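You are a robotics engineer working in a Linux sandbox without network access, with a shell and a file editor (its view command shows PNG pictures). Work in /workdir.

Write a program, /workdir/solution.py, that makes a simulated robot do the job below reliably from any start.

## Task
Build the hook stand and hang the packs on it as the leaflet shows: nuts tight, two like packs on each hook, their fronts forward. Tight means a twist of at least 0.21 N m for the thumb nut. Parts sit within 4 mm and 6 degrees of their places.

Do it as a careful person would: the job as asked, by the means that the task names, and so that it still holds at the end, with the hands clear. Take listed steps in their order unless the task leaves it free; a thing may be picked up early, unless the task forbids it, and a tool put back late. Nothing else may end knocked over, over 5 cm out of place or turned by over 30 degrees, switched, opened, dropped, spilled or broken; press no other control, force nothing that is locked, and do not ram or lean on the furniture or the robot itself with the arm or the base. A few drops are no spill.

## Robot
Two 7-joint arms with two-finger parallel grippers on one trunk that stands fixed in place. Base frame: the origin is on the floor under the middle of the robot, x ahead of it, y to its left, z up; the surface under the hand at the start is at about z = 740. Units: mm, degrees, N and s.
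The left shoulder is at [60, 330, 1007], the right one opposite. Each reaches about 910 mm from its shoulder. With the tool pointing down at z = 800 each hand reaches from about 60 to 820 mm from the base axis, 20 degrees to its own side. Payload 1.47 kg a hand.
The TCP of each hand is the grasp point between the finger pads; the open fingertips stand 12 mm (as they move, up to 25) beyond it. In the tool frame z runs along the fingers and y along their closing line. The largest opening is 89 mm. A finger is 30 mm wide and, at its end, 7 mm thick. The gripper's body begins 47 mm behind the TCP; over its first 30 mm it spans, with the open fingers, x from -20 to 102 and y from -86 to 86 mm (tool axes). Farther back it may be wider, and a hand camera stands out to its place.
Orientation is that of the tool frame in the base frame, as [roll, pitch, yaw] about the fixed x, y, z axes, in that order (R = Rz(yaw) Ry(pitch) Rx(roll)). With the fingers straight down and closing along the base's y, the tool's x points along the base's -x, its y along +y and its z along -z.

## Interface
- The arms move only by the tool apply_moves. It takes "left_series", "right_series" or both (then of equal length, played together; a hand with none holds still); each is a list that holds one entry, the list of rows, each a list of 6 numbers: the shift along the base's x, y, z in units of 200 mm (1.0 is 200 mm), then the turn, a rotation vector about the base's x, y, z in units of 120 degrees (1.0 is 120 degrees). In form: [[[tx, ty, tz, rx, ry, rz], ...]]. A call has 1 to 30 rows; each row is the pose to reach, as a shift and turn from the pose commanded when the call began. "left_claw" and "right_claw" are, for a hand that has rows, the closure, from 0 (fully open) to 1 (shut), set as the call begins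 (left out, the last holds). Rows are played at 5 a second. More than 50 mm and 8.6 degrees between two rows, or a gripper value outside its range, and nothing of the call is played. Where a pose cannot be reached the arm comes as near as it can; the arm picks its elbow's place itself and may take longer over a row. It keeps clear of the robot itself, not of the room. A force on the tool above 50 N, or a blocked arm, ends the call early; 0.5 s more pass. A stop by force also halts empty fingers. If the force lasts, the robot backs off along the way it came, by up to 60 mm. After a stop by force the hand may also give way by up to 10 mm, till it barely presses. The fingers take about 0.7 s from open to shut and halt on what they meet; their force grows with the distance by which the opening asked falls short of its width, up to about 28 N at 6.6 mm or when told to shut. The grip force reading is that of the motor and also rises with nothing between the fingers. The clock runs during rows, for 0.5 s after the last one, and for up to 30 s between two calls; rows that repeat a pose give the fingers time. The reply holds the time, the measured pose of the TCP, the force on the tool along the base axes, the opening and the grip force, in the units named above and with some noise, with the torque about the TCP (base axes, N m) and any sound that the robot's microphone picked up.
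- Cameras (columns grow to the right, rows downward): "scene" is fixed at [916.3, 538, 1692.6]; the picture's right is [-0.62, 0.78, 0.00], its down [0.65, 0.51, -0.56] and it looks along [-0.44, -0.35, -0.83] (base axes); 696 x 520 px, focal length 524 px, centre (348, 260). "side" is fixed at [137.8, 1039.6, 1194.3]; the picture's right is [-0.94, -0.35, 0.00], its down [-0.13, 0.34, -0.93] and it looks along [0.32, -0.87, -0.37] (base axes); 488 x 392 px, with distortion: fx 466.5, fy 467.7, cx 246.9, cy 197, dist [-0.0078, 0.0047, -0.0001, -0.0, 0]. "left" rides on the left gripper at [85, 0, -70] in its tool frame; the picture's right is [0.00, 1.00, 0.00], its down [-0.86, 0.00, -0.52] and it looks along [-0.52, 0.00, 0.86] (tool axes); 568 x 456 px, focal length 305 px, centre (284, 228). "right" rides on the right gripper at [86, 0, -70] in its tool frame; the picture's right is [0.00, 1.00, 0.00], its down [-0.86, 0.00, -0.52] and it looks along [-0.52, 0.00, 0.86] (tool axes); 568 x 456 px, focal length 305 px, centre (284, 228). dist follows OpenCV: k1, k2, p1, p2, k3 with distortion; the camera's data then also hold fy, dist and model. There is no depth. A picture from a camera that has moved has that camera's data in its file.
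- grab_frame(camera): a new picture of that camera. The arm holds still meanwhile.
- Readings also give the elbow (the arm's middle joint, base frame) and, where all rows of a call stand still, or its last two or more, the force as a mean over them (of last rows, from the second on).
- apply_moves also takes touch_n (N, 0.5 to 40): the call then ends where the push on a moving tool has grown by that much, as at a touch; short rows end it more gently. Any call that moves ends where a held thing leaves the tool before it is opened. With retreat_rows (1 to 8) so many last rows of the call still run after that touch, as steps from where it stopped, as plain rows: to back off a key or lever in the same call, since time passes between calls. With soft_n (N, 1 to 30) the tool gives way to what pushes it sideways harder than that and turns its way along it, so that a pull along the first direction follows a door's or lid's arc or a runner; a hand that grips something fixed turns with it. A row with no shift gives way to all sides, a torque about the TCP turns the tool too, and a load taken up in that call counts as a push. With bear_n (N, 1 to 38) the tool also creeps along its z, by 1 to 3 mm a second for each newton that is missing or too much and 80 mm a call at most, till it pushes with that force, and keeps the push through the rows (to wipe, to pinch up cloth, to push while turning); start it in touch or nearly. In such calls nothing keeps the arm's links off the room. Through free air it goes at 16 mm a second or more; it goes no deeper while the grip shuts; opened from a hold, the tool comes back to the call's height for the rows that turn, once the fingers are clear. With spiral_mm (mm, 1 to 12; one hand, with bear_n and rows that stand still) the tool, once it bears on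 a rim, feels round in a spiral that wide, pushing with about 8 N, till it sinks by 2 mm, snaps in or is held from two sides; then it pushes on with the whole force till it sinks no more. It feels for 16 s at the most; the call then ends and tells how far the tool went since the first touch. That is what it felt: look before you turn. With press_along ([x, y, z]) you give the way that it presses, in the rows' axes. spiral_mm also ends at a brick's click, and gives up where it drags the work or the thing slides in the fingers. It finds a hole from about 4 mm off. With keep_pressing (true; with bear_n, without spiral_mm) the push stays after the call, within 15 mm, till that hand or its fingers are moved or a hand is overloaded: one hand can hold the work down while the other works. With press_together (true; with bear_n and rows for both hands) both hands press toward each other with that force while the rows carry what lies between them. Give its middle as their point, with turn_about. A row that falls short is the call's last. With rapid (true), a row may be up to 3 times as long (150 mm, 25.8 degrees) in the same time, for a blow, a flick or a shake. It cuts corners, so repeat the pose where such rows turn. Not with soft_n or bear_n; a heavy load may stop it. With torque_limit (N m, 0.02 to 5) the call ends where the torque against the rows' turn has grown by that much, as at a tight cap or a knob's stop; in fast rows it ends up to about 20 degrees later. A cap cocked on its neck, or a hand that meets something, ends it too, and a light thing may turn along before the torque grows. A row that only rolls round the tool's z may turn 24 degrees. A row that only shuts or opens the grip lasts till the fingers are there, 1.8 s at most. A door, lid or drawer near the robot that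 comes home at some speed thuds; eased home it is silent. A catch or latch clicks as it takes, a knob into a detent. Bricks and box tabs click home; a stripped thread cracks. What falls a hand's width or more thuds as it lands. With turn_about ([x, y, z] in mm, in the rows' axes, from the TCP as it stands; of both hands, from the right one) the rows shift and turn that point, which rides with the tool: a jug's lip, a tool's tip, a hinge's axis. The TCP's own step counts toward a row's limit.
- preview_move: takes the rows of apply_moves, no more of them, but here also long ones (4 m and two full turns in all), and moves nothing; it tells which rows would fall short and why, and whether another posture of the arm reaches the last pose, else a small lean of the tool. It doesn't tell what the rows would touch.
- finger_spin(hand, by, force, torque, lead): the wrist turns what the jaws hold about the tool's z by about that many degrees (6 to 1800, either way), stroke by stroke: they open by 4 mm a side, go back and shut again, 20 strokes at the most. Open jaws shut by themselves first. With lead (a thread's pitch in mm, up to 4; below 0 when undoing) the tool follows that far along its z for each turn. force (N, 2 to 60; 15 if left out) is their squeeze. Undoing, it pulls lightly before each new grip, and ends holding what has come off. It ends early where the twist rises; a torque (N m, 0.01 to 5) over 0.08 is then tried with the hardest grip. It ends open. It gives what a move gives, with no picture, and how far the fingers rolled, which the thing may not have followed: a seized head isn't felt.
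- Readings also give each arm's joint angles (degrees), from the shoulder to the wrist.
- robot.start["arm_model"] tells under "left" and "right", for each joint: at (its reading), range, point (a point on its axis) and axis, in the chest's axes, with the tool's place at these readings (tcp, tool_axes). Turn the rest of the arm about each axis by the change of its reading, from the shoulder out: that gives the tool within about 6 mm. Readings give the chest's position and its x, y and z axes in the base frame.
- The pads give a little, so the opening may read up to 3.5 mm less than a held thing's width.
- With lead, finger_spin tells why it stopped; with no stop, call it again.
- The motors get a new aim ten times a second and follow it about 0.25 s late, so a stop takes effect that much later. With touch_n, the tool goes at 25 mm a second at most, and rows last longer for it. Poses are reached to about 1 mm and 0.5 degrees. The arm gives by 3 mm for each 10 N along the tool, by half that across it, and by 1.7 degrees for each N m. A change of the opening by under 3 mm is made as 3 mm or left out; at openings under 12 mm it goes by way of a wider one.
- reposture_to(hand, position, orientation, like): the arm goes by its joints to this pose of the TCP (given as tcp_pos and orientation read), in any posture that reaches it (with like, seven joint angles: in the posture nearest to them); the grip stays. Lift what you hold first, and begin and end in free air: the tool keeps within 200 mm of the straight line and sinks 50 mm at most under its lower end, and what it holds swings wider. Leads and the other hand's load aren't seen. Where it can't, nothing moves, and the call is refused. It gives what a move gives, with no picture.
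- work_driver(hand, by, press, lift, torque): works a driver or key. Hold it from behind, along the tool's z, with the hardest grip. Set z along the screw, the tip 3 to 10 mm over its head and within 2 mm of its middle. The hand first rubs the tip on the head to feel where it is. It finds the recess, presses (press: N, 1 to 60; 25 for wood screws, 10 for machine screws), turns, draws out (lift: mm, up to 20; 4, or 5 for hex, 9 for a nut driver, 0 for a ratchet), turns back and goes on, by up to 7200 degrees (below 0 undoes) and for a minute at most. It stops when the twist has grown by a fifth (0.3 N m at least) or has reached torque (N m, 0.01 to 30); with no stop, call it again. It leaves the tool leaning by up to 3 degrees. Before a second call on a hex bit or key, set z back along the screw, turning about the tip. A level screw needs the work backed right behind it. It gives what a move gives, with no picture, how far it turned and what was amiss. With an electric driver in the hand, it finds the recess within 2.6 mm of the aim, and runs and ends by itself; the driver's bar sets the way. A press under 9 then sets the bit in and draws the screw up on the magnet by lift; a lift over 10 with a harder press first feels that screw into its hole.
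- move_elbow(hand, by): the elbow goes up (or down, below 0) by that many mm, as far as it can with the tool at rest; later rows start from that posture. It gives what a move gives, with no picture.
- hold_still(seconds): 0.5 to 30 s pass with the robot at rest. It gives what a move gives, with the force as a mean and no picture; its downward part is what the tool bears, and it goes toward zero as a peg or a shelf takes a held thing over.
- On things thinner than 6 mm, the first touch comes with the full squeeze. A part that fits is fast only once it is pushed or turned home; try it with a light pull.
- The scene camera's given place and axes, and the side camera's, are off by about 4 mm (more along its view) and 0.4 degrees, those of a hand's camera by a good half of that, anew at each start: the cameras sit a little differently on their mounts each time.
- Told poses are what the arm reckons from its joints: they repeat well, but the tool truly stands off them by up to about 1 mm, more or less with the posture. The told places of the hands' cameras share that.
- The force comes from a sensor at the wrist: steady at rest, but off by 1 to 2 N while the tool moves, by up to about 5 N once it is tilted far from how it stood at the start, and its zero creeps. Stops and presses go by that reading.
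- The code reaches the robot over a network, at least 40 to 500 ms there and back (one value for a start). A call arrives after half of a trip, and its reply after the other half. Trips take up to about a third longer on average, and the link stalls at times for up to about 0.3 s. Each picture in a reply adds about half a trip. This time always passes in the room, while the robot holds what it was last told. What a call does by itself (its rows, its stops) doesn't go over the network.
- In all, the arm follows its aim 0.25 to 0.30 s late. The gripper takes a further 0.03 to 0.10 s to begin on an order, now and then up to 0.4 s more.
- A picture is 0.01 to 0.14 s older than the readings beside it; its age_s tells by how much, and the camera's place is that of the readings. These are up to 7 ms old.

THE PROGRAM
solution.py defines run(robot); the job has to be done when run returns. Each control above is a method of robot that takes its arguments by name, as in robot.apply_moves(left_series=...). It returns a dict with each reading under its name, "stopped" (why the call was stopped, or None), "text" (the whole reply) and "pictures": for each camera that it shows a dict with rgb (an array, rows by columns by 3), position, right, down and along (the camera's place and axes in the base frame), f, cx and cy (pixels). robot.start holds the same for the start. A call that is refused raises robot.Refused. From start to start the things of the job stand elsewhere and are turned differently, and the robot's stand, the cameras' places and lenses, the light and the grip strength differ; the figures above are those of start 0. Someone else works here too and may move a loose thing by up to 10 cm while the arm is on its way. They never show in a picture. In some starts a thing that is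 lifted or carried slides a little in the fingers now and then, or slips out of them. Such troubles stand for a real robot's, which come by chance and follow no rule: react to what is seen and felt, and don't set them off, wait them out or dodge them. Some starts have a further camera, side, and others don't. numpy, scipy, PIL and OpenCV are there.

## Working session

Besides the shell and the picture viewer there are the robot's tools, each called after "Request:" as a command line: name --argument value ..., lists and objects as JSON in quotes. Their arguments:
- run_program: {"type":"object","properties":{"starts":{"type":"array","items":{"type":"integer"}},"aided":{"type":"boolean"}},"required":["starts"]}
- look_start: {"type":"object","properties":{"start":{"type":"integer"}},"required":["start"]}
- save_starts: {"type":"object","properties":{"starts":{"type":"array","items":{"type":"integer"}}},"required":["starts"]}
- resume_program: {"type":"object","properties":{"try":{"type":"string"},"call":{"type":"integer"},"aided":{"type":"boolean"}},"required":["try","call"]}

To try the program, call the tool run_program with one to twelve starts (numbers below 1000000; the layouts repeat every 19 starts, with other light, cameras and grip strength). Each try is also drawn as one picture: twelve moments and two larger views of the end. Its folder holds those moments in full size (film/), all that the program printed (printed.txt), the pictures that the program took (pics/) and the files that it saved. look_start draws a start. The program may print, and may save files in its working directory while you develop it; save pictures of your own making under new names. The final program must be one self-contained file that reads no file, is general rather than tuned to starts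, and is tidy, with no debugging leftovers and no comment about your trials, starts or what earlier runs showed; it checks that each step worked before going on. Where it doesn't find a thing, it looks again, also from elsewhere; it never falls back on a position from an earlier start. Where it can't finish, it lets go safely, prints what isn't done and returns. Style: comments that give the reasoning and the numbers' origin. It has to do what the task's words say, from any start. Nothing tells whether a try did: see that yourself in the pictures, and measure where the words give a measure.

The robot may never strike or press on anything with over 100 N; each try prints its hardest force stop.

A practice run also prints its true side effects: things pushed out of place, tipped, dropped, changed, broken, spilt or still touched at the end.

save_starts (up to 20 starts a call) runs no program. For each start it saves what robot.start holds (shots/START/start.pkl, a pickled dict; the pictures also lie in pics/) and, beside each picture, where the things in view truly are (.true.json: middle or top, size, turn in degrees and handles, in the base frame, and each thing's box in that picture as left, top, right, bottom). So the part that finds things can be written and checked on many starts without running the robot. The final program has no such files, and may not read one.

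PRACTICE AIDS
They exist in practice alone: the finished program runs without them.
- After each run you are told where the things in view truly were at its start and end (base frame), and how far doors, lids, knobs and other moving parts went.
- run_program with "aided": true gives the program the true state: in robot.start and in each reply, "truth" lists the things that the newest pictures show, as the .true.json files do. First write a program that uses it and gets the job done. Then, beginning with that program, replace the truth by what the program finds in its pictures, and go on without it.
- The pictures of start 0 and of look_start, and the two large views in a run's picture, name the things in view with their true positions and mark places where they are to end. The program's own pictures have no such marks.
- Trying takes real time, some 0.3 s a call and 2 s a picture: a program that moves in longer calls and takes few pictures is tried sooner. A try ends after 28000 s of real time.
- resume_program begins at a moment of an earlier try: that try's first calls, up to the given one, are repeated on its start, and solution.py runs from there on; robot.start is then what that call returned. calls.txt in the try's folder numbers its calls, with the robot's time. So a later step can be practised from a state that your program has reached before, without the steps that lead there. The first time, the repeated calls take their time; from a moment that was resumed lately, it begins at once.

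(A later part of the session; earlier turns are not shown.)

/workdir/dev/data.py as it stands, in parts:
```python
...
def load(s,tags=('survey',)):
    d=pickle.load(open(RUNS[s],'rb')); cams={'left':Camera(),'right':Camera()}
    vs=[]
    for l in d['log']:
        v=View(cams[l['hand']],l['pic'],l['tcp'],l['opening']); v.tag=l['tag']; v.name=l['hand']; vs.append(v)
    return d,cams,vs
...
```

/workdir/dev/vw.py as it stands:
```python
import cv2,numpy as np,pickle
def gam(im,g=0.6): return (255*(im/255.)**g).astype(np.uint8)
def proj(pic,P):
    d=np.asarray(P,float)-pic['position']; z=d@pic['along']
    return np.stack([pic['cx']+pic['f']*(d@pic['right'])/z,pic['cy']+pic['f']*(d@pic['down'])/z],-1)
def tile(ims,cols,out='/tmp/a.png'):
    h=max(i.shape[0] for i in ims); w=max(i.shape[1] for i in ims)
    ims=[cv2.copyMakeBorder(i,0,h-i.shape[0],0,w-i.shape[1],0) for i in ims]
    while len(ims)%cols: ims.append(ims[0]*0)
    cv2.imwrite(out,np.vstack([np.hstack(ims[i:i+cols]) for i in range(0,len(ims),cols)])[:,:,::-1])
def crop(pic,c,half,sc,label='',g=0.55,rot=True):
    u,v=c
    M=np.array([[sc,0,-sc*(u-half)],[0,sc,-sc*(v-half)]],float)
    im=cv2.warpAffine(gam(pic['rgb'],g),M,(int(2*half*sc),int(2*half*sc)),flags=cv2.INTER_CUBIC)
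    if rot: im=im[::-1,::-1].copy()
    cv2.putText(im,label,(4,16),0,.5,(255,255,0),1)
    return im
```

```bash
cd /workdir && cat src/d_find.py; cat dev/build.sh; cat dev/data.py
```

```text
# ---------------------------------------------------------------- finding things by their colour and outline
# Colours are logarithms of red and blue over green, less those of the table, which takes out the light and the cast.

HUES = {'pink': (37, 17), 'purple': (71, 17), 'blue': (120, 25), 'yellow': (-81, 16), 'green': (-118, 21)}
GRID = 3.0
GRID_X, GRID_Y = np.arange(150, 1100, GRID), np.arange(-800, 800, GRID)


def ramp(x, low, high):
    return np.clip((x - low) / (high - low), 0, 1)


def log_colours(view):
    return np.log(cv2.GaussianBlur(view.rgb.astype(np.float32), (0, 0), 0.9) + 3)


def table_colour(views):
    """The table's is the commonest colour in the pictures."""
    c = np.vstack([log_colours(v)[::6, ::6][~covered(v)[::6, ::6]] for v in views])
    tint = c[:, ::2] - c[:, 1:2]
    counts, r, b = np.histogram2d(*tint.T, bins=80, range=((-0.4, 0.4), (-0.6, 0.2)))
    i, j = np.unravel_index(ndimage.gaussian_filter(counts, 1.5).argmax(), counts.shape)
    return np.median(c[norm(tint - (r[i], b[j])) < 0.04], 0)


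def covered(view, bodies=None):
    """The pixels that these bodies take up (by default the fingers)."""
    if bodies is None:
        if 'fingers' not in view.maps:
            view.maps['fingers'] = covered(view, [(view.hand, view.tool)])
        return view.maps['fingers']
    uv = np.stack(np.meshgrid(*[np.arange(1.5, n, 4) for n in view.size]), -1)
    rays, hit = view.rays(uv.reshape(-1, 2)), np.zeros(uv.shape[:2], np.uint8)
    for shape, T in bodies:
        hit |= np.isfinite(shape.entry(T, view.origin, rays, 3.0)).reshape(hit.shape)
    return cv2.resize(hit, tuple(view.size), interpolation=cv2.INTER_NEAREST) > 0


def colour_map(view, colour):
    """For each pixel, from 0 to 1, how well it has the colour."""
    if colour not in view.maps:
        c = log_colours(view) - view.camera.table
        red, blue, bright = c[..., 0] - c[..., 1], c[..., 2] - c[..., 1], c.mean(-1)
        depth, hue = np.hypot(red, blue), np.degrees(np.arctan2(blue, red))
        if colour in HUES:
            m = ramp(depth, 0.24, 0.4) * ramp(HUES[colour][1] - np.abs(hue - HUES[colour][0]), -2, 2)
        elif colour == 'wood':
            m = ramp(red, 0.06, 0.11) * ramp(blue, 0.1, 0.04) * ramp(blue / np.maximum(red, 0.01), -3.2, -2.4)
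        elif colour == 'table':
            m = ramp(depth, 0.1, 0.06) * ramp(bright, -0.9, -0.7)
        elif colour == 'grey':
            m = ramp(blue, 0.05, 0.11) * ramp(depth, 0.32, 0.26) * ramp(bright, -0.55, -0.35)
        else:
            # Dark parts are darker than their surroundings and, unlike shadows, bluer.
            around = cv2.resize(bright, None, fx=0.125, fy=0.125, interpolation=cv2.INTER_AREA)
            around = cv2.morphologyEx(np.clip(around, -0.6, 0.1), cv2.MORPH_CLOSE, np.ones((15, 15)))
            darkness = cv2.resize(around, tuple(view.size)) - bright + 1.5 * np.minimum(blue, 0.25)
            m = ramp(darkness, 0.6, 0.9) * ramp(depth, 0.5, 0.38)
        if colour not in ('table', 'dark'):
            # Labels and print are holes in the colour.
            m = np.maximum(m, ndimage.binary_fill_holes(m > 0.5) & (m <= 0.5))
        view.maps[colour] = m.astype(np.float16)
    return view.maps[colour].astype(np.float32)


def evidence(view, colour, known):
    """+1 where a pixel has the colour and -1 where not; 0 behind the fingers, or where a known thing explains it."""
    e = 2 * colour_map(view, colour) - 1
    e[covered(view) | covered(view, [(t.shape, t.T) for t in known if t.shape is EASEL])] = 0
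    for thing in known:
        for solid in thing.kind.marked if thing.colour == colour else ():
            V = carry(thing.T, solid.V + 2 * unit(solid.V - solid.V.mean(0)))
            if carry(inv(view.T), V)[:, 2].min() > 20:
                cv2.fillConvexPoly(e, cv2.convexHull(np.int32(view.project(V).round())), 0)
    return e


def votes(views, maps, z):
    """For a grid of points at one height: the mean evidence of the pictures that see them."""
    total, seen = np.zeros((2, len(GRID_X), len(GRID_Y)), np.float32)
    for view, e in zip(views, maps):
        K = np.array([[view.f, 0, view.c[0]], [0, view.f, view.c[1]], [0, 0, 1]])
        H = K @ inv(view.T)[:3] @ np.array([[0, GRID, GRID_X[0]], [GRID, 0, GRID_Y[0]], [0, 0, z], [0, 0, 1]])
        ahead = H[2, 0] * np.arange(len(GRID_Y)) + H[2, 1] * np.arange(len(GRID_X))[:, None] + H[2, 2] > 30
        e = cv2.warpPerspective(e, H, total.shape[::-1], flags=cv2.INTER_LINEAR | cv2.WARP_INVERSE_MAP) * ahead
        total, seen = total + e, seen + (e != 0)
    return np.where(seen >= min(2, len(views)), total / np.maximum(seen, 1), -1)


def table_outline(views):
    """The table's top, as the smallest rectangle round the large patches of its colour."""
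    top = votes(views, [evidence(v, 'table', []) for v in views], TABLE) > 0
    labels, _ = ndimage.label(cv2.morphologyEx(np.uint8(top), cv2.MORPH_OPEN, np.ones((15, 15))))
    i, j = np.nonzero((labels > 0) & (np.bincount(labels.ravel())[labels] * GRID ** 2 > 150 ** 2))
    corners = cv2.boxPoints(cv2.minAreaRect(np.float32(np.c_[GRID_X[i], GRID_Y[j]])))
    return Solid(cv2.convexHull(corners)[:, 0], -1e4, 1e4)


def patches(views, maps, heights):
    """Middles of the places that have the colour from most sides, the largest first."""
    level = np.max([votes(views, maps, TABLE + z) for z in heights], 0)
    # Widening the patches bridges the bar's ribs.
    labels, _ = ndimage.label(ndimage.binary_dilation(level > 0.25))
    found = []
    for k, window in enumerate(ndimage.find_objects(labels), 1):
        weight = np.maximum(level[window], 0) ** 2 * (labels[window] == k)
        corner = np.array([GRID_X[window[0].start], GRID_Y[window[1].start]])
        found.append((weight.sum() * GRID ** 2, corner + GRID * np.array(ndimage.center_of_mass(weight))))
    return sorted(found, key=lambda f: -f[0])


def best_views(views, point, radius, bodies, count):
    """Indices of a few pictures that show the place well and from different sides."""
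    P = point + 0.6 * radius * np.array([(0, 0, 0), (1, 0, 0), (-1, 0, 0), (0, 1, 0), (0, -1, 0)]) + 5 * EZ
    worth = np.array([v.sees(P, bodies).mean() ** 2 / norm(v.origin - point) for v in views])
    ways, chosen = unit([v.origin - point for v in views]), []
    while len(chosen) < count and worth.max() > 1e-4:
        chosen.append(worth.argmax())
        worth = worth * (0.4 + 0.6 * ramp(norm(ways - ways[chosen[-1]]), 0, 0.7))
        worth[chosen] = 0
    return chosen


class Cutout:
    """The evidence round one point, at a size that suits a kind of thing."""

    def __init__(self, view, e, kind, point, reach):
        self.view, self.kind = view, kind
        self.mm = max(1.3, kind.radius / 45)
        self.zoom = norm(point - view.origin) / view.f / self.mm
        self.centre = view.project(point)
        self.half, self.room = int(1.4 * kind.radius / self.mm), int(1.8 * reach / self.mm)
        size = 2 * (self.half + self.room) + 1
        self.e = cv2.warpAffine(e, np.c_[self.zoom * np.eye(2), size // 2 - self.zoom * self.centre], (size, size))
        self.rate = (view.project(point + np.eye(3)) - self.centre) * self.zoom

    def outline(self, T, half):
        image = np.zeros((2 * half + 1,) * 2, np.float32)
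        layers = [(solid.V, 1) for solid in self.kind.marked]
        if self.kind.shape is PACK and carry(inv(T), self.view.origin)[1] > 11:
            layers.append((PACK_BACK, 0))
        for V, shade in layers:
            uv = (self.view.project(carry(T, V)) - self.centre) * self.zoom + half
            cv2.fillConvexPoly(image, cv2.convexHull(np.int32(uv * 16)), shade, cv2.LINE_8, 4)
        return image

    def gains(self, T, shifts):
        """The evidence (in square mm) inside the thing's outline, for each of these shifts from T."""
        sums = cv2.matchTemplate(self.e, self.outline(T, self.half), cv2.TM_CCORR)
        return sample(sums, (shifts @ self.rate + self.room)[None])[0] * self.mm ** 2

    def overlap(self, T):
        """What the thing's outline and the colour next to it have in common, and what they cover together."""
        inside = self.outline(T, self.half + self.room)
        near = cv2.dilate(inside, np.ones((9, 9)))
        has, told = np.maximum(self.e, 0), np.abs(self.e)
        return np.array([(inside * has).sum(), (inside * told + (near - inside) * has).sum()])


def wire_seen(T, views, others=()):
    """The share of a hook's wire that shows as a line in the pictures."""
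    P = carry(T, np.linspace(WIRE[0] + (0, -6, 0), WIRE[1], 20))
    seen = [0.0] * 6
    for view in views:
        Q = P[view.sees(P, list(others) + [(SADDLE, T)])]
        if len(Q):
            across = unit(np.cross(Q - view.origin, T[:3, 1]))
            c = sample(view.image, view.project(Q[:, None] + np.linspace(-5.5, 5.5, 12)[:, None] * across[:, None]))
            # A line stands out from both its sides; the edge of another thing does from one only.
            seen += list(ramp(np.minimum(*[norm(c[:, 3:-3] - c[:, [k]]) for k in (0, -1)]).max(1), 8, 22))
    return np.mean(seen)


def marks_seen(kind, T, colour, views, others=()):
    """From -1 to 1, how well the spots that tell a thing's sides apart agree with the pictures."""
    total, count = 0.0, 0.1
    for (points, normal, sign), view in itertools.product(kind.spots, views):
        P = carry(T, points)
        facing = unit(view.origin - P.mean(0)) @ T[:3, :3] @ normal
        P = P[view.sees(P, others)]
        if facing > 0.15 and len(P):
            total += sign * facing * (2 * sample(colour_map(view, colour), view.project(P)[None]) - 1).sum()
            count += facing * len(P)
    return total / count


def likely(kind, T, colour, views, others):
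    """From 0 to 1: do the details fit this pose, and is there room for the thing?"""
    V = carry(T, kind.shape.V)
    depth = max([TABLE - V[:, 2].min()] + [-shape.distance(carry(inv(S), V)).min() for shape, S in others if shape is not EASEL])
    detail = wire_seen(T, views, others) if kind.shape is HOOK else marks_seen(kind, T, colour, views, others) if kind.spots else 1
    return (0.6 + 0.4 * detail) * (1 - 0.5 * ramp(depth, 3, 8))


def orientations(kind, anyhow):
    step = np.clip(600 / kind.radius, 4, 15) if len(kind.rests) > 1 else 3.0
    for R in kind.rests:
        span = 360 / len(kind.alike) if abs(R[2, 2]) > 0.9 else 360
        yield from (turn(EZ, a) @ R for a in np.arange(0, span, step))
    if anyhow:
        yield from Rotation.random(anyhow, random_state=1).as_matrix()


def level_under(point, known):
    """The height of the table, the board or the base plate at a place."""
    for thing in known:
        if thing.shape in (BOARD, BASE):
            plate = thing.shape.solids[0]
            if plate.distance(np.r_[carry(inv(thing.T), point)[:2], plate.V[:, 2].mean()]) < 0:
                return TABLE + plate.V[:, 2].max()
    return TABLE


def settle(kind, T, views, known, reaches=FINE):
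    """Fits a loose thing. It is taken to lie flat on what is under it unless the pictures clearly say otherwise."""
    others = [(t.shape, t.T) for t in known]
    if len(kind.rests) == 1:
        return fit(kind.shape, T, views, ON_TABLE, others, reaches)
    T, share = fit(kind.shape, T, views, ANY_WAY, others, reaches)
    up = max((R @ S[:3, :3] for R in kind.rests for S in kind.twins), key=lambda R: R[2] @ T[2, :3])[2]
    R = from_rotvec(unit(np.cross(T[:3, :3] @ up, EZ)) * angle(T[:3, :3] @ up, EZ)) @ T[:3, :3]
    middle = carry(T, kind.middle)
    flat = kind.resting(R, middle[:2], level_under(middle, known))
    if kind.differ(T, flat)[0] < 4 and kind.differ(T, flat)[1] < 8:
        flat, flat_share = fit(kind.shape, flat, views, ON_TABLE, others, FINE[1:])
        if flat_share > share - 0.05:
            return flat, flat_share
    return T, share


def match(kind, colour, xy, views, maps, known, anyhow=0):
    """The pose near xy that best explains the pictures, and how well it does (0 to 1)."""
    others = [(t.shape, t.T) for t in known]
    level = level_under(np.r_[xy, 0], known)
    point = np.r_[xy, level + min(kind.middle[2], 30)]
    chosen = best_views(views, point, kind.radius, others, 5)
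    if not chosen:
        return None, 0.0
    reach = np.clip(0.7 * kind.radius, 20, 60)
    views, cutouts = [views[i] for i in chosen], [Cutout(views[i], maps[i], kind, point, reach + 15) for i in chosen]
    across = np.linspace(-reach, reach, 21)
    lifts = np.arange(TABLE - level, 29, 4.0) if len(kind.rests) > 1 else [0.0]
    shifts = np.array(list(itertools.product(across, across, lifts)))
    ranked = []
    for R in orientations(kind, anyhow):
        T = kind.resting(R, xy, level)
        centred = point - carry(T, kind.middle)
        # A picture in which something unknown hides the thing must not outvote the others.
        gains = sum(np.maximum(g, 0.2 * g) for g in (c.gains(shifted(T, centred), shifts - centred) for c in cutouts))
        ranked.append((gains.max(), shifted(T, shifts[gains.argmax()])))
    ranked.sort(key=lambda r: -r[0])
    tried, best = [], (None, 0.0)
    for gain, T in ranked:
        if len(tried) >= 8 + anyhow // 40 or gain < max((0.7 if len(tried) > 1 else 0.3) * ranked[0][0], 1.0):
            break
        if any(kind.differ(T, S)[1] < 25 for S in tried):
            continue
        tried.append(T)
        T, share = settle(kind, T, views, known, COARSE[1:])
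        turns = [T @ S for S in kind.twins[:len(kind.twins) // len(kind.alike)]]
        detail, T = max(((likely(kind, S, colour, views, others), S) for S in turns), key=lambda d: d[0])
        common, both = sum(c.overlap(T) for c in cutouts)
        quality = share * common / max(both, 1) * detail
        if quality > best[1]:
            best = T, quality
    return best


# The heights over the table at which to sift for each kind, and the least area (square mm) that counts.
SIFT = {'board': ([8], 10000), 'base': ([7], 1000), 'easel': ([20, 26], 100), 'bar': ([8, 16, 24], 500),
        'post': ([12, 22], 300), 'hook': ([12, 22, 42], 60), 'nut': ([12, 22, 42], 60), 'pack': ([12, 24, 45, 66], 100)}


def find(names, colour, views, known, where, anyhow=0):
    """Things of these kinds and this colour that are not yet known, as (quality, thing), at places that pass where()."""
    heights, least = SIFT[names[0]]
    maps = [evidence(v, colour, known) for v in views]
    places = [xy for area, xy in patches(views, maps, heights) if area > least and where(xy)]
    found = []
    for xy in places[:10]:
        tries = [(KINDS[name], *match(KINDS[name], colour, xy, views, maps, known, anyhow)) for name in names]
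        kind, T, quality = max(tries, key=lambda t: t[2])
        if T is not None:
            found.append((quality, Thing(kind, colour, T)))
    return sorted(found, key=lambda f: -f[0])
#!/bin/bash
# build.sh [extra files]: library + extras -> solution.py
cd /workdir; cat src/[a-e]_*.py > dev/lib.py; cat dev/lib.py "$@" > solution.py
import sys,pickle,glob,os
sys.path.insert(0,'/workdir/dev')
from lib import *
import lib
from vw import gam,tile
RUNS={int(f.split('start')[1].split('/')[0]):f for f in glob.glob('/workdir/runs/00[89]_start*/survey.pkl')}
def load(s,tags=('survey',)):
    d=pickle.load(open(RUNS[s],'rb')); cams={'left':Camera(),'right':Camera()}
    vs=[]
    for l in d['log']:
        v=View(cams[l['hand']],l['pic'],l['tcp'],l['opening']); v.tag=l['tag']; v.name=l['hand']; vs.append(v)
    return d,cams,vs
def truthT(t):
    h=t['size'][2]
    T=flat_pose(t['centre'][0],t['centre'][1],t['foot_top_z'][0],t['yaw'])
    return T@pose((0,36,0)) if 'saddle' in t['name'] else T
def calib(d,cams,vs):
    B=truthT([t for t in d['truth'] if 'base' in t['name']][0])
    out={}
    for n in cams:
        out[n]=calibrate(cams[n],[v for v in vs if v.name==n and v.tag!='odd' and len(v.edge_points(BASE,B))>80],B)
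    return out
def ortho(vs,z,x0=150,x1=1150,y0=-850,y1=750,step=2.):
    X,Y=np.meshgrid(np.arange(x1,x0,-step),np.arange(y1,y0,-step),indexing='ij'); P=np.stack([X,Y,np.full_like(X,z)],-1)
    st=[]
    for v in vs:
        uv=v.project(P); im=sample(v.rgb,uv).astype(np.float32)
        ok=((uv>3)&(uv<v.size-3)).all(-1)&((uv[...,1]<265)|((abs(uv[...,0]-284)<105)&(uv[...,1]<430)))
        im[~ok]=np.nan; st.append(im)
    import warnings; warnings.simplefilter('ignore')
    return np.nan_to_num(np.nanmedian(st,0)).astype(np.uint8)
def overlay(v,items,half=None,c=None,sc=2,label='',g=.6):
    im=gam(v.rgb,g); H,W=im.shape[:2]
    if half is None: M=np.array([[sc,0,(sc-1)/2],[0,sc,(sc-1)/2]],float); size=(int(W*sc),int(H*sc))
    else:
        u=v.project(np.asarray(c,float)); M=np.array([[sc,0,-sc*(u[0]-half)],[0,sc,-sc*(u[1]-half)]],float); size=(int(2*half*sc),)*2
    im=cv2.warpAffine(im,M,size,flags=cv2.INTER_CUBIC)
    for shape,T in items:
        i=v.edge_points(shape,T)
        for p in v.project(carry(T,shape.P[i]))@M[:,:2].T+M[:,2]:
            cv2.circle(im,(int(round(p[0]*16)),int(round(p[1]*16))),10,(255,0,0),-1,cv2.LINE_AA,4)
    cv2.putText(im,label,(4,16),0,.5,(255,255,0),1)
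    return im
def dims(make,x0,T,vs,free=None,reaches=(8,6,4,3,2,2)):
    x=np.array(x0,float)
    for reach in reaches:
        S=make(x); rows=[];off=[];W=[]
        alt=[make(x+1e-3*e) for e in np.eye(len(x))]
        for v in vs:
            i=v.edge_points(S,T)
            if len(i)<4: continue
            P,rate,o,w=v.edge_terms(S,T,(),reach)
            rows.append(np.array([((a.P[i]-S.P[i])@T[:3,:3].T*rate).sum(1)/1e-3 if len(a.P)==len(S.P) else 0*o for a in alt]).T); off.append(o); W.append(w)
        x+=robust_step(np.vstack(rows),np.concatenate(off),np.concatenate(W),reach/4,np.full(len(x),.3),np.zeros(len(x)))
    return x

COL={'hair tie':'pink','hair clip':'yellow','shower':'blue','hair net':'purple'}
def ready(s,mounts=True):
    d,c,vs=load(s)
    if mounts:
        for n,m in pickle.load(open(f'/workdir/dev/mount{s}.pkl','rb')).items(): c[n].mount=m
    for n in c: c[n].table=table_colour([v for v in vs if v.name==n and v.tag=='survey'])
    return d,c,vs
```

```bash
cd /workdir && cat dev/xcommon.py dev/x4.py dev/t_find.py
```

```text
import pickle
def fmt(T): return f"{T[:3,3].round(2)} yaw {yaw_of(T):.2f} rv {split(T[:3,:3]@DOWN)[0][:2].round(2)}"
LOG=[]
def setup(robot):
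    L,R=Arm(robot,'left'),Arm(robot,'right')
    L.camera.mount=MOUNT@pose([-0.96,1.88,-8.48],from_rotvec([-0.27,-0.06,-0.1]))
    R.camera.mount=MOUNT@pose([0.57,1.84,-4.74],from_rotvec([-0.01,0.15,-0.09]))
    return L,R
def travel(A,T,z=1010):
    q=A.joints.solve(T,0)
    up=shifted(A.aim,EZ*max(0,z-A.aim[2,3])); hi=shifted(T,EZ*max(0,z-T[2,3]))
    A.move(up); ok=A.move(*A.sweep(hi,q),T,pace=48)
    if not ok: print('travel short',A.stopped,apart(A.T,T),A.q)
def lookpose(p,d,spin,back=0):
    R=turn(EZ,spin)@turn(EY,back)@DOWN; C=pose(R=R)@MOUNT
    return pose(np.array(p)-C[:3,2]*d-C[:3,3],R)
def snap(A,tag):
    v=A.look(); LOG.append((tag,A.name,v.rgb,v.tool,v.opening)); return v
def looks(A,p,d,spins,tag,z=0):
    vs=[]
    for k,s in enumerate(spins):
        travel(A,lookpose(p,d,s),z if k==0 else 0); vs.append(snap(A,tag))
    return vs
def say(A,t): print(t,'|',A.stopped,A.T[:3,3].round(2),'F',A.force,'op',A.opening,'|',[l for l in A.text.split('\n') if not l.startswith(('left_','right_','chest','t:','left joints','right joints'))])
def inhand(A,shape,G,tag):
    v=snap(A,tag); T,s=fit(shape,v.tool@inv(G),[v],IN_FINGERS,axes=v.tool[:3,:3]); G2=inv(T)@v.tool; D=inv(G2)@G
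    print(' inhand',tag,round(s,2),D[:3,3].round(2),rotvec(D[:3,:3]).round(2)); return G2
def run(robot):
    L,R=setup(robot)
    T=pose((300,-560,1080),tool_axes(-100)); R.reposture(T,R.joints.solve(T))
    T=pose((450,250,1080),tool_axes(100)); L.reposture(T,L.joints.solve(T))
    def e(T): return f"{(L.T-T)[:3,3].round(2)}{rotvec(L.T[:3,:3]@T[:3,:3].T).round(2)}"
    for p,s in (((480,-100,1000),170),((600,60,1000),90)):
        T=pose(p,tool_axes(s)); L.move(*L.sweep(T,L.joints.solve(T)),pace=48); print('arrive',e(T))
        L.play([T]*2); print(' again',e(T))
        for k in range(3):
            C=shifted(L.aim,T[:3,3]-L.T[:3,3]); L.play([C]*2); print(' trim',e(T),(C-T)[:3,3].round(2))
        for k in range(3):
            T=shifted(T,-EZ*10); L.move(shifted(L.aim,-EZ*10),pace=4,touch_n=8); print(' down',e(T))
    rng=np.random.default_rng(1)
    T=pose((450,250,1080),tool_axes(140)); L.move(*L.sweep(T,L.joints.solve(T)),pace=48)
    n=0
    while n<26:
        a=rng.uniform(0,6.283); tl=rng.choice([0,15,45,45,60]); p=(rng.uniform(250,850),rng.uniform(-250,600),rng.uniform(770,900))
        T=pose(p,tool_axes(rng.uniform(0,360),tl*np.array([np.cos(a),np.sin(a),0]))); q=L.joints.solve(T)
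        if q is None: continue
        n+=1; P=L.sweep(T,q); Q=[L.joints.solve(x,3) for x in P]
        if len(P)>30: P=P[::-2][::-1]
        r=robot.preview_move(left_series=[L.rows(P)])
        print(np.round(p).astype(int),tl,q.round().astype(int),sum(x is None for x in Q),r['text'][:150].replace('\n',' '))
import sys,time; sys.path.insert(0,'/workdir/dev')
from data import *
NAME={'base':'hook stand base','bar':'crossbar','hook':'saddle','pack':'pack','post':'post'}
def err(th,d):
    ts=[t for t in d['truth'] if NAME.get(th.kind.name,'zz') in t['name']]
    if not ts: return ''
    c=carry(th.T,th.shape.middle); t=min(ts,key=lambda t:norm(c-t['centre']))
    return f"e{norm(c-t['centre']):.0f}/{wrap(yaw_of(th.T)-t['yaw'],180 if th.shape is BAR else 360):.0f}"
for s in map(int,sys.argv[1:]):
    d,c,vs=ready(s); vs=[v for v in vs if v.tag=='survey']; t0=time.time()
    tab=table_outline(vs); print(s,np.ptp(tab.V[:4,:2],axis=0).round(),end=' ')
    where=lambda xy: tab.distance(np.r_[xy,0])<10
    known=[]
    for names,col,n in [(['board'],'wood',1),(['base'],'green',1),(['bar'],'green',1),(['easel'],'green',1)]+[(['pack'],k,2) for k in COLOURS]+[(['hook','nut'],'dark',6)]:
        t1=time.time(); f=find(names,col,vs,known,where)
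        print(names[0][:4],' '.join(f"{'|' if i==n else ''}{q:.2f}"+(f" {th.kind.name[0]}" if col=='dark' else '')+(' '+err(th,d) if i<n and err(th,d)[:3] not in ('','e0/','e1/','e2/') else '')+(f" t{tilt_of(th.T):.0f}" if tilt_of(th.T)>1 and i<n else '') for i,(q,th) in enumerate(f[:n+1])),end='; ')
        known+=[th for q,th in f[:n]]
    print('  time',round(time.time()-t0))
```

```bash
cd /workdir && cat dev/x3.py; ls dev; ls runs; python3 -c "
import json
d=json.load(open('shots/0/pics/000_scene.true.json'))
for t in (d if isinstance(d,list) else d.get('things',d)): print(t)
" 2>&1 | cut -c1-330 | head -30
```

```text
def run(robot):
    L,R=setup(robot)
    B=flat_pose(447.7,38,740,-94.24); Q=B@pose((0,45,PLATE+127.5))
    vs=looks(L,Q[:3,3],260,(90,170),'baron')
    Q,s=fit(BAR,Q,vs,(3,3,2,.01,1,2)); print('bar on',fmt(inv(B)@Q),s)
    for k,(x,y,yaw) in enumerate(((393,506,62),(615,546,-179),(341,254,88))):
        H=flat_pose(x,y,740,yaw)@pose((0,36,0))
        vs=looks(L,H[:3,3]+EZ*15,200,(60,150),'hook',1010)
        H,s=fit(HOOK,H,vs,reaches=COARSE); print('hook',fmt(H),s)
        S=Q@pose((HOOK_X[k],0,0.7))
        best=None
        for sp in (0,180):
            G=pose((0,0,37),tool_axes(sp)); qa,qb=L.joints.solve(H@G),L.joints.solve(S@G)
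            if qa is not None and qb is not None:
                c=max(abs(qa[6]),abs(qb[6]))
                if best is None or c<best[0]: best=(c,G)
        G=best[1]
        travel(L,shifted(H@G,EZ*70),0); L.grip(40); L.move(H@G,pace=25); say(L,'down'); L.grip(0); say(L,'grip')
        L.move(shifted(L.aim,EZ*60),pace=15); say(L,'lift')
        travel(L,shifted(S@G,EZ*60),1000); G2=inhand(L,HOOK,G,'hookheld')
        L.move(shifted(S@G,EZ*28),pace=20); say(L,'above'); snap(L,'hookabove'); L.move(shifted(S@G,EZ*-3),pace=4,touch_n=8); say(L,'in'); print(' depth',(L.T@inv(G))[2,3]-S[2,3])
        if k!=1:
            L.move(shifted(L.aim,EZ*-8),pace=2,touch_n=15); say(L,'push'); print(' depth',(L.T@inv(G))[2,3]-S[2,3])
        if k==2:
            L.move(shifted(L.aim,EZ*8),pace=2); say(L,'pull'); L.move(shifted(L.aim,EZ*-10),pace=2,touch_n=15); say(L,'push')
        L.grip(36); L.move(shifted(L.aim,EZ*70)); L.grip(89)
        vs=looks(L,carry(S,(0,-30,10)),180,(90,180),'hookon')
        H,s=fit(HOOK,S,vs,(3,3,3,3,3,5)); print('hook on',fmt(inv(Q)@H),s)
    T=pose((300,560,1080),tool_axes(100)); travel(L,T)
    T=pose((450,-300,1050),tool_axes(-100)); print(R.reposture(T,R.joints.solve(T)))
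    vs=looks(R,Q[:3,3],260,(-90,-170),'baron')
    Q,s=fit(BAR,Q,vs,(3,3,2,.01,1,2)); print('bar on',fmt(inv(B)@Q),s)
    for (x,y,yaw),k,row in (((525,-310,-88),0,0),((408,-336,-56),1,0),((380,-403,156),2,0),((579,-237,-169),0,1),((305,-235,-17),1,1)):
        S=Q@pose((HOOK_X[k],0,0.7))
        vs=looks(R,carry(S,(0,-30,10)),180,(-90,-180),'hookon',1010)
        H,s=fit(HOOK,S,vs,(3,3,3,3,3,5)); print('hook on',fmt(inv(Q)@H),s); H=S
        P=flat_pose(x,y,740,yaw)
        vs=looks(R,P[:3,3]+EZ*60,220,(-100,-190),'pack',1030)
        P,s=fit(PACK,P,vs,reaches=COARSE); print('pack',fmt(P),s)
        best=None
        for sp in (90,270):
            G=pose((0,-5,81),tool_axes(sp)); qa,qb=R.joints.solve(P@G),R.joints.solve(H@pose((0,-60,-80))@G)
            if qa is not None and qb is not None:
                c=max(abs(qa[6]),abs(qb[6]))
                if best is None or c<best[0]: best=(c,G)
        G=best[1]
        travel(R,shifted(P@G,EZ*80),0); R.grip(70); R.move(P@G,pace=25); say(R,'down'); R.grip(45); say(R,'grip')
        R.move(shifted(R.aim,EZ*60),pace=15); say(R,'lift')
        def at(y,z): return H@pose((0,y,z-PACK_HOLE))@G
        travel(R,at(-105,13.5),1040); G=inhand(R,PACK,G,'packheld')
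        R.move(at(-86,15),pace=10); snap(R,'attip')
        yy=ROWS[row]; zz=np.interp(yy,WIRE[::-1,1],WIRE[::-1,2])
        R.move(at(-80.5,13.5),at(-71,8.3),at(yy,zz),pace=4,touch_n=5); say(R,'thread'); G2=inhand(R,PACK,G,'threaded')
        R.move(at(yy,zz-3.5),pace=2); say(R,'lower'); snap(R,'lowered')
        R.grip(58); say(R,'open'); snap(R,'released'); R.move(shifted(R.aim,EZ*70),pace=15); R.grip(89)
        vs=looks(R,carry(S,(0,-50,0)),180,(-90,-20),'hung')
        E=H@pose((0,yy,zz-3.5-PACK_HOLE)); P,s=fit(PACK,E,vs,(3,3,3,3,3,5)); print('pack on',fmt(inv(E)@P),s)
    travel(R,pose((330,-520,1050),tool_axes(-100)))
    pickle.dump(LOG,open('log.pkl','wb'))
build.sh
cal0.pkl
cal0b.pkl
data.py
exp1.pkl
exp2.pkl
explib.py
fitlib.py
lib.py
m1.py
m2.py
m3.py
mount0.pkl
mount1.pkl
mount12.pkl
mount13.pkl
mount14.pkl
mount16.pkl
mount17.pkl
mount18.pkl
mount2.pkl
mount3.pkl
mount4.pkl
mount6.pkl
mount8.pkl
mount9.pkl
sheet.py
t_find.py
v010.pkl
vw.py
x1.py
x2.py
x3.py
x4.py
xcommon.py
002_start1
003_start0
004_start0
005_start0
006_start0
007_start0
008_start13
008_start8
008_start9
009_start0
009_start1
009_start12
009_start14
009_start16
009_start17
009_start18
009_start2
009_start3
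009_start4
009_start6
010_start0
011_start0
{'name': 'hook stand base', 'centre': [447.0, 38.0, 759.0], 'size': [324.0, 140.0, 39.0], 'yaw': -94.0, 'tilt': 0, 'foot_top_z': [740.0, 779.0], 'box': [232, 193, 380, 311]}
{'name': 'square post', 'centre': [555.0, 450.0, 827.0], 'size': [16.0, 16.0, 159.0], 'yaw': -90.0, 'tilt': 0, 'foot_top_z': [748.0, 907.0], 'box': [430, 360, 452, 398]}
{'name': 'square post', 'centre': [555.0, 380.0, 827.0], 'size': [16.0, 16.0, 159.0], 'yaw': -90.0, 'tilt': 0, 'foot_top_z': [748.0, 907.0], 'box': [399, 335, 416, 375]}
{'name': 'crossbar', 'centre': [303.0, 8.0, 752.0], 'size': [308.0, 16.0, 24.0], 'yaw': 83.0, 'tilt': 0, 'foot_top_z': [740.0, 764.0], 'box': [289, 162, 385, 243]}
{'name': 'saddle hook', 'centre': [393.0, 506.0, 756.0], 'size': [20.0, 95.0, 32.0], 'yaw': 62.0, 'tilt': 0, 'foot_top_z': [740.0, 772.0], 'box': [485, 332, 531, 359]}
{'name': 'hair tie pack', 'centre': [525.0, -310.0, 789.0], 'size': [52.0, 22.0, 98.0], 'yaw': -88.0, 'tilt': 0, 'foot_top_z': [740.0, 838.0], 'box': [153, 163, 184, 201]}
{'name': 'hair tie pack', 'centre': [579.0, -237.0, 789.0], 'size': [52.0, 22.0, 98.0], 'yaw': -169.0, 'tilt': 0, 'foot_top_z': [740.0, 838.0], 'box': [156, 191, 186, 234]}
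{'name': 'saddle hook', 'centre': [275.0, 373.0, 787.0], 'size': [20.0, 95.0, 32.0], 'yaw': 128.0, 'tilt': 90, 'foot_top_z': [740.0, 835.0], 'box': [470, 252, 486, 282]}
{'name': 'hair clip pack', 'centre': [408.0, -336.0, 789.0], 'size': [52.0, 22.0, 98.0], 'yaw': -56.0, 'tilt': 0, 'foot_top_z': [740.0, 838.0], 'box': [184, 133, 213, 167]}
{'name': 'hair clip pack', 'centre': [305.0, -235.0, 789.0], 'size': [52.0, 22.0, 98.0], 'yaw': -17.0, 'tilt': 0, 'foot_top_z': [740.0, 838.0], 'box': [244, 126, 271, 164]}
{'name': 'saddle hook', 'centre': [615.0, 546.0, 756.0], 'size': [20.0, 95.0, 32.0], 'yaw': -179.0, 'tilt': 0, 'foot_top_z': [740.0, 772.0], 'box': [435, 432, 487, 473]}
{'name': 'shower cap pack', 'centre': [380.0, -403.0, 789.0], 'size': [52.0, 22.0, 98.0], 'yaw': 156.0, 'tilt': 0, 'foot_top_z': [740.0, 838.0], 'box': [174, 113, 199, 151]}
{'name': 'shower cap pack', 'centre': [618.0, 102.0, 789.0], 'size': [52.0, 22.0, 98.0], 'yaw': -51.0, 'tilt': 0, 'foot_top_z': [740.0, 838.0], 'box': [255, 293, 286, 323]}
{'name': 'saddle hook', 'centre': [341.0, 254.0, 756.0], 'size': [20.0, 95.0, 32.0], 'yaw': 88.0, 'tilt': 0, 'foot_top_z': [740.0, 772.0], 'box': [399, 243, 430, 278]}
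{'name': 'hair net pack', 'centre': [657.0, -403.0, 789.0], 'size': [52.0, 22.0, 98.0], 'yaw': 173.0, 'tilt': 0, 'foot_top_z': [740.0, 838.0], 'box': [78, 178, 115, 219]}
{'name': 'hair net pack', 'centre': [448.0, -199.0, 789.0], 'size': [52.0, 22.0, 98.0], 'yaw': -28.0, 'tilt': 0, 'foot_top_z': [740.0, 838.0], 'box': [211, 167, 240, 205]}
```

View /workdir/start0/pics/000_scene.png

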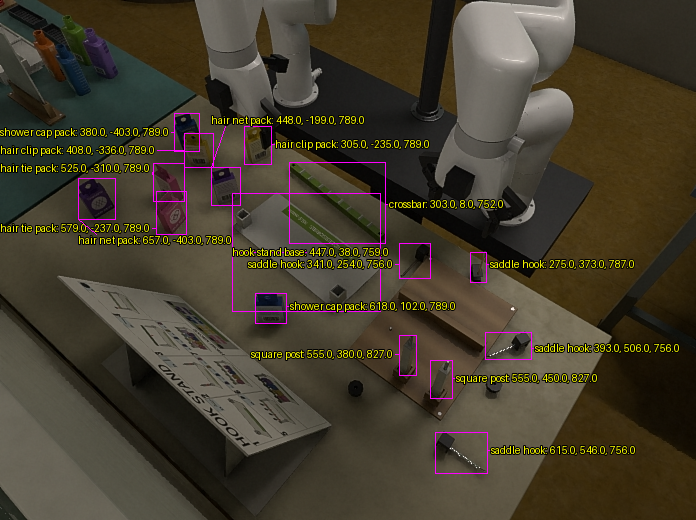

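```bash
cd /workdir && cut -c1-260 runs/007_start0/printed.txt | head -70; echo; cut -c1-230 runs/010_start0/printed.txt | head -90
```

```text
True
post [555.   380.66 747.75] yaw -89.49 rv [ 0.01 -0.08] 0.7467437
down | None [554.5 380.1 870.8] F [-0.1  0.2 -0.1] op 35.5 | []
grip | None [554.5 380.1 870.9] F [-0.2  0.2  0.1] op 16.0 | []
lift | None [555.3 380.5 931.2] F [-0.1  0.3 -0.7] op 16.0 | []
 inhand postheld 0.68 [-0.84  0.02  0.15] [0.02 0.28 0.  ]
above | None [ 482.1 -111.9  907. ] F [ 0.2  0.3 -0.6] op 16.0 | []
in | None [ 482.  -111.7  869.8] F [-0.9  1.6  4.8] op 16.0 | []
 depth 0.35335323356684967
bear | None [ 482.8 -113.5  869.7] F [-3.6  4.5 18.3] op 16.0 | []
 depth 0.251815783086613
post in [145.6   45.7    6.51] yaw -0.07 rv [0.26 0.02] 0.7319544 [145.65359983  44.98433507 165.50671087]
base [447.66  37.94 740.  ] yaw -94.20 rv [-0. -0.] 0.86520064
post [554.92 450.4  747.78] yaw -90.07 rv [-0.09 -0.06] 0.70462966
down | None [554.7 450.7 870.1] F [-0.4 -0.1  0.6] op 35.5 | []
grip | None [554.7 450.8 870.3] F [-0.5 -0.1  0.7] op 16.0 | []
lift | None [555.1 450.8 930.4] F [ 0.  -0.3 -1.3] op 16.0 | []
 inhand postheld 0.66 [-0.77 -0.   -0.18] [-0.04  0.33  0.01]
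above | None [502.8 179.8 906. ] F [-0.6  0.1 -0.8] op 16.0 | []
in | None [503.6 179.5 869.3] F [-2.4  0.9  6.4] op 16.0 | []
 depth 0.18352777084362515
bear | None [504.8 179.3 869. ] F [-6.8  1.6 18.8] op 16.0 | []
 depth -0.11473186613511643
post in [-145.56   45.55    6.86] yaw -0.18 rv [ 0.23 -0.05] 0.63254374 [-145.7022919    44.91650262  165.85615849]
base [447.65  37.89 740.  ] yaw -94.27 rv [-0.  0.] 0.8592124
bar [303.71   8.47 740.  ] yaw -97.39 rv [-0. -0.] 0.9072104
down | None [303.9   8.6 768. ] F [-0.1 -0.3 -0.3] op 35.5 | []
grip | None [303.8   8.8 768. ] F [-0.3  0.4  0.5] op 16.0 | []
lift | None [303.8   8.4 828. ] F [-0.2 -0.2 -1.8] op 16.0 | []
studs [ 481.79240087 -110.58085257  905.50671087] [503.26598762 179.98264363 905.85615849] 291.35610919502477
 inhand barheld 0.9 [0.03 0.03 0.12] [ 0.   -0.25  0.03]
above | None [492.7  35.4 939.8] F [-0.4  0.  -1.7] op 16.0 | []
in | None [493.6  34.9 902.9] F [-0.8  0.3  4.5] op 16.0 | []
 depth 0.481668463442702
bar on [ -0.41  46.08 134.94] yaw 0.18 rv [1.63 0.02] 0.8656508
nut [469.75 525.29 740.  ] yaw -0.00 rv [ 0. -0.] 0.67568296
down | None [470.6 525.4 768.7] F [-0.3 -0.2  0.5] op 43.7 | []
grip | None [470.5 525.4 768.8] F [-0.4 -0.2  0.3] op 26.9 | []
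lift | None [470.2 525.1 829.6] F [-0.3 -0.3 -0.2] op 26.9 | []
 inhand nutheld 0.57 [ 0.87 -0.   -0.1 ] [-0.   -1.32  0.  ]
above | None [503.8 180.9 940.9] F [-0.6 -0.6  0. ] op 26.9 | []
in | stopped in row 6 (left hand): the force on the tool changed by as much as was asked; the commanded pose now lies on the row's line, as far along as the tool got [504.1 180.4 929.9] F [-0.2 -0.4  0.4] op 26.9 | ["stopped in row 6 (left hand): the force on 
 depth 5.9296465508545
spin | None [502.8 181.8 927.1] F [-0.2 -0.2  0.3] op 41.0 | ['fingers rolled: 950.0', 'strokes: 6']
[   1.8    1.9   16.8  121.7   -0.4   56.3 -151.7] 278.0
spin | None [502.4 180.4 925.1] F [-0.1  0.3  0.2] op 40.2 | ['fingers rolled: 900.0', 'strokes: 6']
[   6.     1.9   12.6  122.1    0.    55.6 -152.2] 339.9
spin | the twist at the wrist rose to the torque asked for [502.4 181.2 922.7] F [ 0.5 -0.2  0.3] op 40.6 | ['fingers rolled: 308.0', 'strokes: 4', 'stopped: the twist at the wrist rose to the torque asked for']
[ 7.700e+00  2.300e+00  1.080e+01  1.219e+02  1.000e-01  5.580e+01
 -7.350e+01] 376.7
nut on [ 0.01 -0.57  0.02] yaw 0.00 rv [ 0. -0.] 0.5833162
base [448.03  37.81 740.  ] yaw -94.24 rv [-0.  0.] 0.8598512
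Traceback (most recent call last):
  File "solution.py", line 671, in run
    vs=looks(L,(x,y,750),250,(0,60),'nut',1010)
  File "solution.py", line 630, in looks
    travel(A,lookpose(p,d,s),z if k==0 else 0); vs.append(snap(A,tag))
    ~~~~~~^^^^^^^^^^^^^^^^^^^^^^^^^^^^^^^^^^^^
  File "solution.py", line 620, in travel
    A.move(up); ok=A.move(*A.sweep(hi,q),T,pace=48)
                           ~~~~~~~^^^^^^
  File "solution.py", line 591, in sweep
    wanted = wrap(k.azimuth(goal[:3, 3]) - k.azimuth(self.aim[:3, 3])) - k.sense * (q[6] - self.q[6])
                                                                                    ~^^^
TypeError: 'NoneType' object is not subscriptable

bar on [ -0.44  44.78 134.99] yaw 0.35 rv [-0.33 -0.03] 0.8373137
hook [361.4  522.63 740.  ] yaw 62.57 rv [ 0. -0.] 0.89900625
down | None [362.2 522.6 776.9] F [0.3 0.1 0.4] op 40.2 | []
grip | None [362.  522.5 777. ] F [0.4 0.  0.6] op 22.6 | []
lift | None [362.2 522.7 837.3] F [ 0.1 -0.1 -0.4] op 22.6 | []
 inhand hookheld 0.78 [-0.36 -0.01  0.25] [-0.    0.83 -0.  ]
above | None [499.5 133.7 940.4] F [ 0.1 -0.1  0. ] op 22.6 | []
in | None [500.4 133.3 913. ] F [-0.7  0.8  5.5] op 22.6 | []
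 depth 0.34567632459243214
push | None [501.6 133.  912.9] F [-3.5  1.8 17.9] op 22.6 | []
 depth 0.2456763245924094
hook on [-98.2    0.47   0.75] yaw 0.01 rv [ 0.56 -0.16] 0.8288295
hook [615.5  510.71 740.  ] yaw -178.95 rv [ 0. -0.] 0.8671562
down | None [615.  510.2 777.4] F [0.4 0.2 0. ] op 40.6 | []
grip | None [615.  510.1 777.5] F [0.4 0.  0.1] op 23.0 | []
lift | None [615.4 510.6 837.7] F [ 0.4 -0.1 -0.4] op 22.6 | []
travel short stopped in row 4 (left hand): the held thing left the tool; the commanded pose is now the measured one (np.float64(323.5826209102323), np.float64(60.21550039975006)) [ 35.1  12.1 -44.7 100.5   9.   71.   14. ]
 inhand hookheld 0.08 [ 0.02 -0.    0.  ] [ 0.    0.01 -0.  ]
above | None [495.   68.5 941.4] F [ 0.4 -0.1 -0.2] op 0.0 | []
in | stopped in row 8 (left hand): the force on the tool changed by as much as was asked; the commanded pose now lies on the row's line, as far along as the tool got [494.8  68.3 923.4] F [ 0.5 -0.5  0.5] op 0.0 | ["stopped in row
 depth 10.719254972976614
hook on [-32.79   0.41  -0.35] yaw -0.18 rv [-0.45 -0.  ] 0.29750842
hook [304.92 255.14 740.  ] yaw 87.60 rv [ 0. -0.] 0.7751057
down | None [304.5 255.3 776.8] F [0.  0.  0.2] op 40.2 | []
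grip | None [304.4 255.3 776.9] F [-0.1  0.   0.3] op 22.6 | []
lift | None [305.2 255.3 837. ] F [ 0.4 -0.4  0. ] op 22.6 | []
 inhand hookheld 0.8 [-0.39  0.01  0.15] [-0.    0.41  0.  ]
above | None [490.4   2.4 940.9] F [ 0.4 -0.3  0.2] op 22.6 | []
in | None [491.2   2.3 912.5] F [-0.5  0.4  5.1] op 22.6 | []
 depth -0.208124396662015
push | None [492.7   2.  912.6] F [-2.6  3.1 16.6] op 22.6 | []
 depth -0.10795533446605532
pull | None [491.1   1.9 912.5] F [0.  0.4 4.9] op 22.6 | []
push | None [493.2   1.6 912.5] F [-2.4  2.7 19. ] op 22.6 | []
hook on [33.83  0.05  0.46] yaw -0.73 rv [ 0.8  -0.25] 0.80695283
True
bar on [ -0.51  44.26 135.55] yaw 0.09 rv [-0.51 -0.04] 0.715125
hook on [-97.93   0.46   0.81] yaw -0.43 rv [ 0.6  -0.01] 0.814848
pack [ 525.19 -309.9   740.  ] yaw -88.98 rv [-0. -0.] 0.81371224
down | None [ 520.2 -309.7  820.6] F [-0.1 -0.2  0.4] op 69.8 | []
grip | None [ 520.2 -309.7  820.9] F [-0.2 -0.2  0.7] op 50.7 | []
lift | stopped in row 5 (right hand): the held thing left the tool; the commanded pose is now the measured one [ 520.5 -309.4  881.3] F [-0.5 -0.2  0. ] op 44.5 | ['stopped in row 5 (right hand): the held thing left the tool; the 
 inhand packheld 0.09 [-0.14 -0.    0.08] [-0.    0.09 -0.  ]
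thread | None [472.6 135.8 878.3] F [-0.3 -0.6  0. ] op 44.5 | []
 inhand threaded 0.15 [-1.7  -0.02  0.14] [-0.01  1.6   0.  ]
lower | None [472.5 135.6 874.7] F [-0.1 -0.5  0.2] op 44.5 | []
open | None [472.4 135.7 874.8] F [-0.1 -0.5  0.1] op 57.7 | []
pack on [-1.02 -0.85 -0.71] yaw -0.53 rv [-0.53 -0.45] 0.07112956
hook on [-33.     0.15  -0.18] yaw -0.03 rv [-0.47  0.31] 0.21797194
pack [ 408.09 -335.77  740.  ] yaw -55.72 rv [ 0. -0.] 0.6514028
down | None [ 404.  -338.5  821. ] F [-0.1 -0.1  0.5] op 70.6 | []
grip | None [ 403.9 -338.5  821.3] F [-0.1 -0.2  0.4] op 50.7 | []
lift | None [ 403.7 -339.   880.7] F [-0.1 -0.3  0.1] op 50.7 | []
 inhand packheld 0.72 [-0.71  0.08  0.79] [ 0.03  0.01 -0.01]
thread | None [468.4  70.  879.1] F [ 0.  -0.1  0. ] op 50.7 | []
 inhand threaded 0.53 [-0.58  0.03  0.64] [ 0.01  0.22 -0.  ]
lower | None [468.2  70.1 875.5] F [ 0.2 -0.5  0. ] op 50.7 | []
open | None [468.2  70.1 875.7] F [ 0.3 -0.2  0.1] op 58.1 | []
pack on [-0.34  2.    0.98] yaw 2.10 rv [1.96 0.29] 0.25444973
hook on [33.97  0.76  0.9 ] yaw -0.91 rv [ 0.71 -0.18] 0.8042611
pack [ 380.34 -403.27  740.  ] yaw 156.34 rv [-0.  0.] 0.79491436
down | None [ 383.  -398.5  820.6] F [ 0.1 -0.2  0.3] op 69.8 | []
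grip | None [ 382.9 -398.5  820.8] F [ 0.1 -0.2  0.4] op 50.7 | []
lift | None [ 382.3 -398.8  880.5] F [0.4 0.  0. ] op 50.7 | []
 inhand packheld 0.64 [-0.71  0.08  0.2 ] [ 0.03 -0.42 -0.  ]
thread | None [463.3   4.7 878.4] F [ 0.   0.  -0.2] op 50.7 | []
 inhand threaded 0.6 [-1.04  0.04  1.  ] [ 0.01  1.   -0.  ]
lower | None [463.5   3.8 875.3] F [0.2 0.  0.2] op 50.7 | []
open | None [463.5   3.8 875.4] F [0.  0.  0.4] op 58.1 | []
pack on [ 0.35  3.36 -0.36] yaw 0.87 rv [ 1.38 -0.04] 0.692551
hook on [-97.85   0.63   0.9 ] yaw -0.60 rv [0.69 0.09] 0.7785976
pack [ 579.85 -237.44  740.  ] yaw -169.63 rv [-0. -0.] 0.7267549
down | None [ 578.7 -232.3  820.6] F [ 0.6 -0.2  0.7] op 69.8 | []
grip | None [ 578.9 -232.3  820.8] F [ 0.6 -0.2  0.8] op 50.7 | []
lift | None [ 579.3 -232.6  880.7] F [0.2 0.  0.1] op 50.7 | []
 inhand packheld 0.7 [-1.26  0.05  0.3 ] [ 0.03 -0.32 -0.  ]
thread | None [433.2 138.8 880.4] F [ 0.3 -0.1  0.5] op 50.7 | []
 inhand threaded 0.43 [-0.03  0.05 -0.08] [ 0.02 -0.22 -0.  ]
lower | None [432.9 138.8 876.3] F [0.  0.  0.1] op 50.7 | []
open | None [433.  138.9 876.5] F [ 0.1 -0.2  0.4] op 58.1 | []
pack on [ 1.42  3.45 -2.96] yaw 0.24 rv [ 1.54 -1.04] 0.82981455
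hook on [-33.04   0.34  -0.15] yaw 0.10 rv [-0.38 -0.17] 0.18925616
pack [ 305.09 -235.3   740.  ] yaw -17.27 rv [-0.  0.] 0.7400326
down | None [ 303.6 -240.5  820.6] F [-0.1 -0.1  0.4] op 69.8 | []
grip | None [ 303.7 -240.5  820.9] F [0.  0.1 0.9] op 50.7 | []
lift | None [ 303.8 -240.3  880.7] F [-0.1 -0.2 -0.1] op 50.7 | []
 inhand packheld 0.72 [-0.6   0.08  0.6 ] [ 0.03  0.03 -0.  ]
thread | None [428.3  73.  880.7] F [ 0.1 -0.3  0.2] op 50.7 | []
 inhand threaded 0.64 [-0.45  0.08 -0.1 ] [ 0.   -1.39 -0.  ]
lower | None [428.   72.9 877. ] F [ 0.2 -0.2  0. ] op 50.7 | []
```

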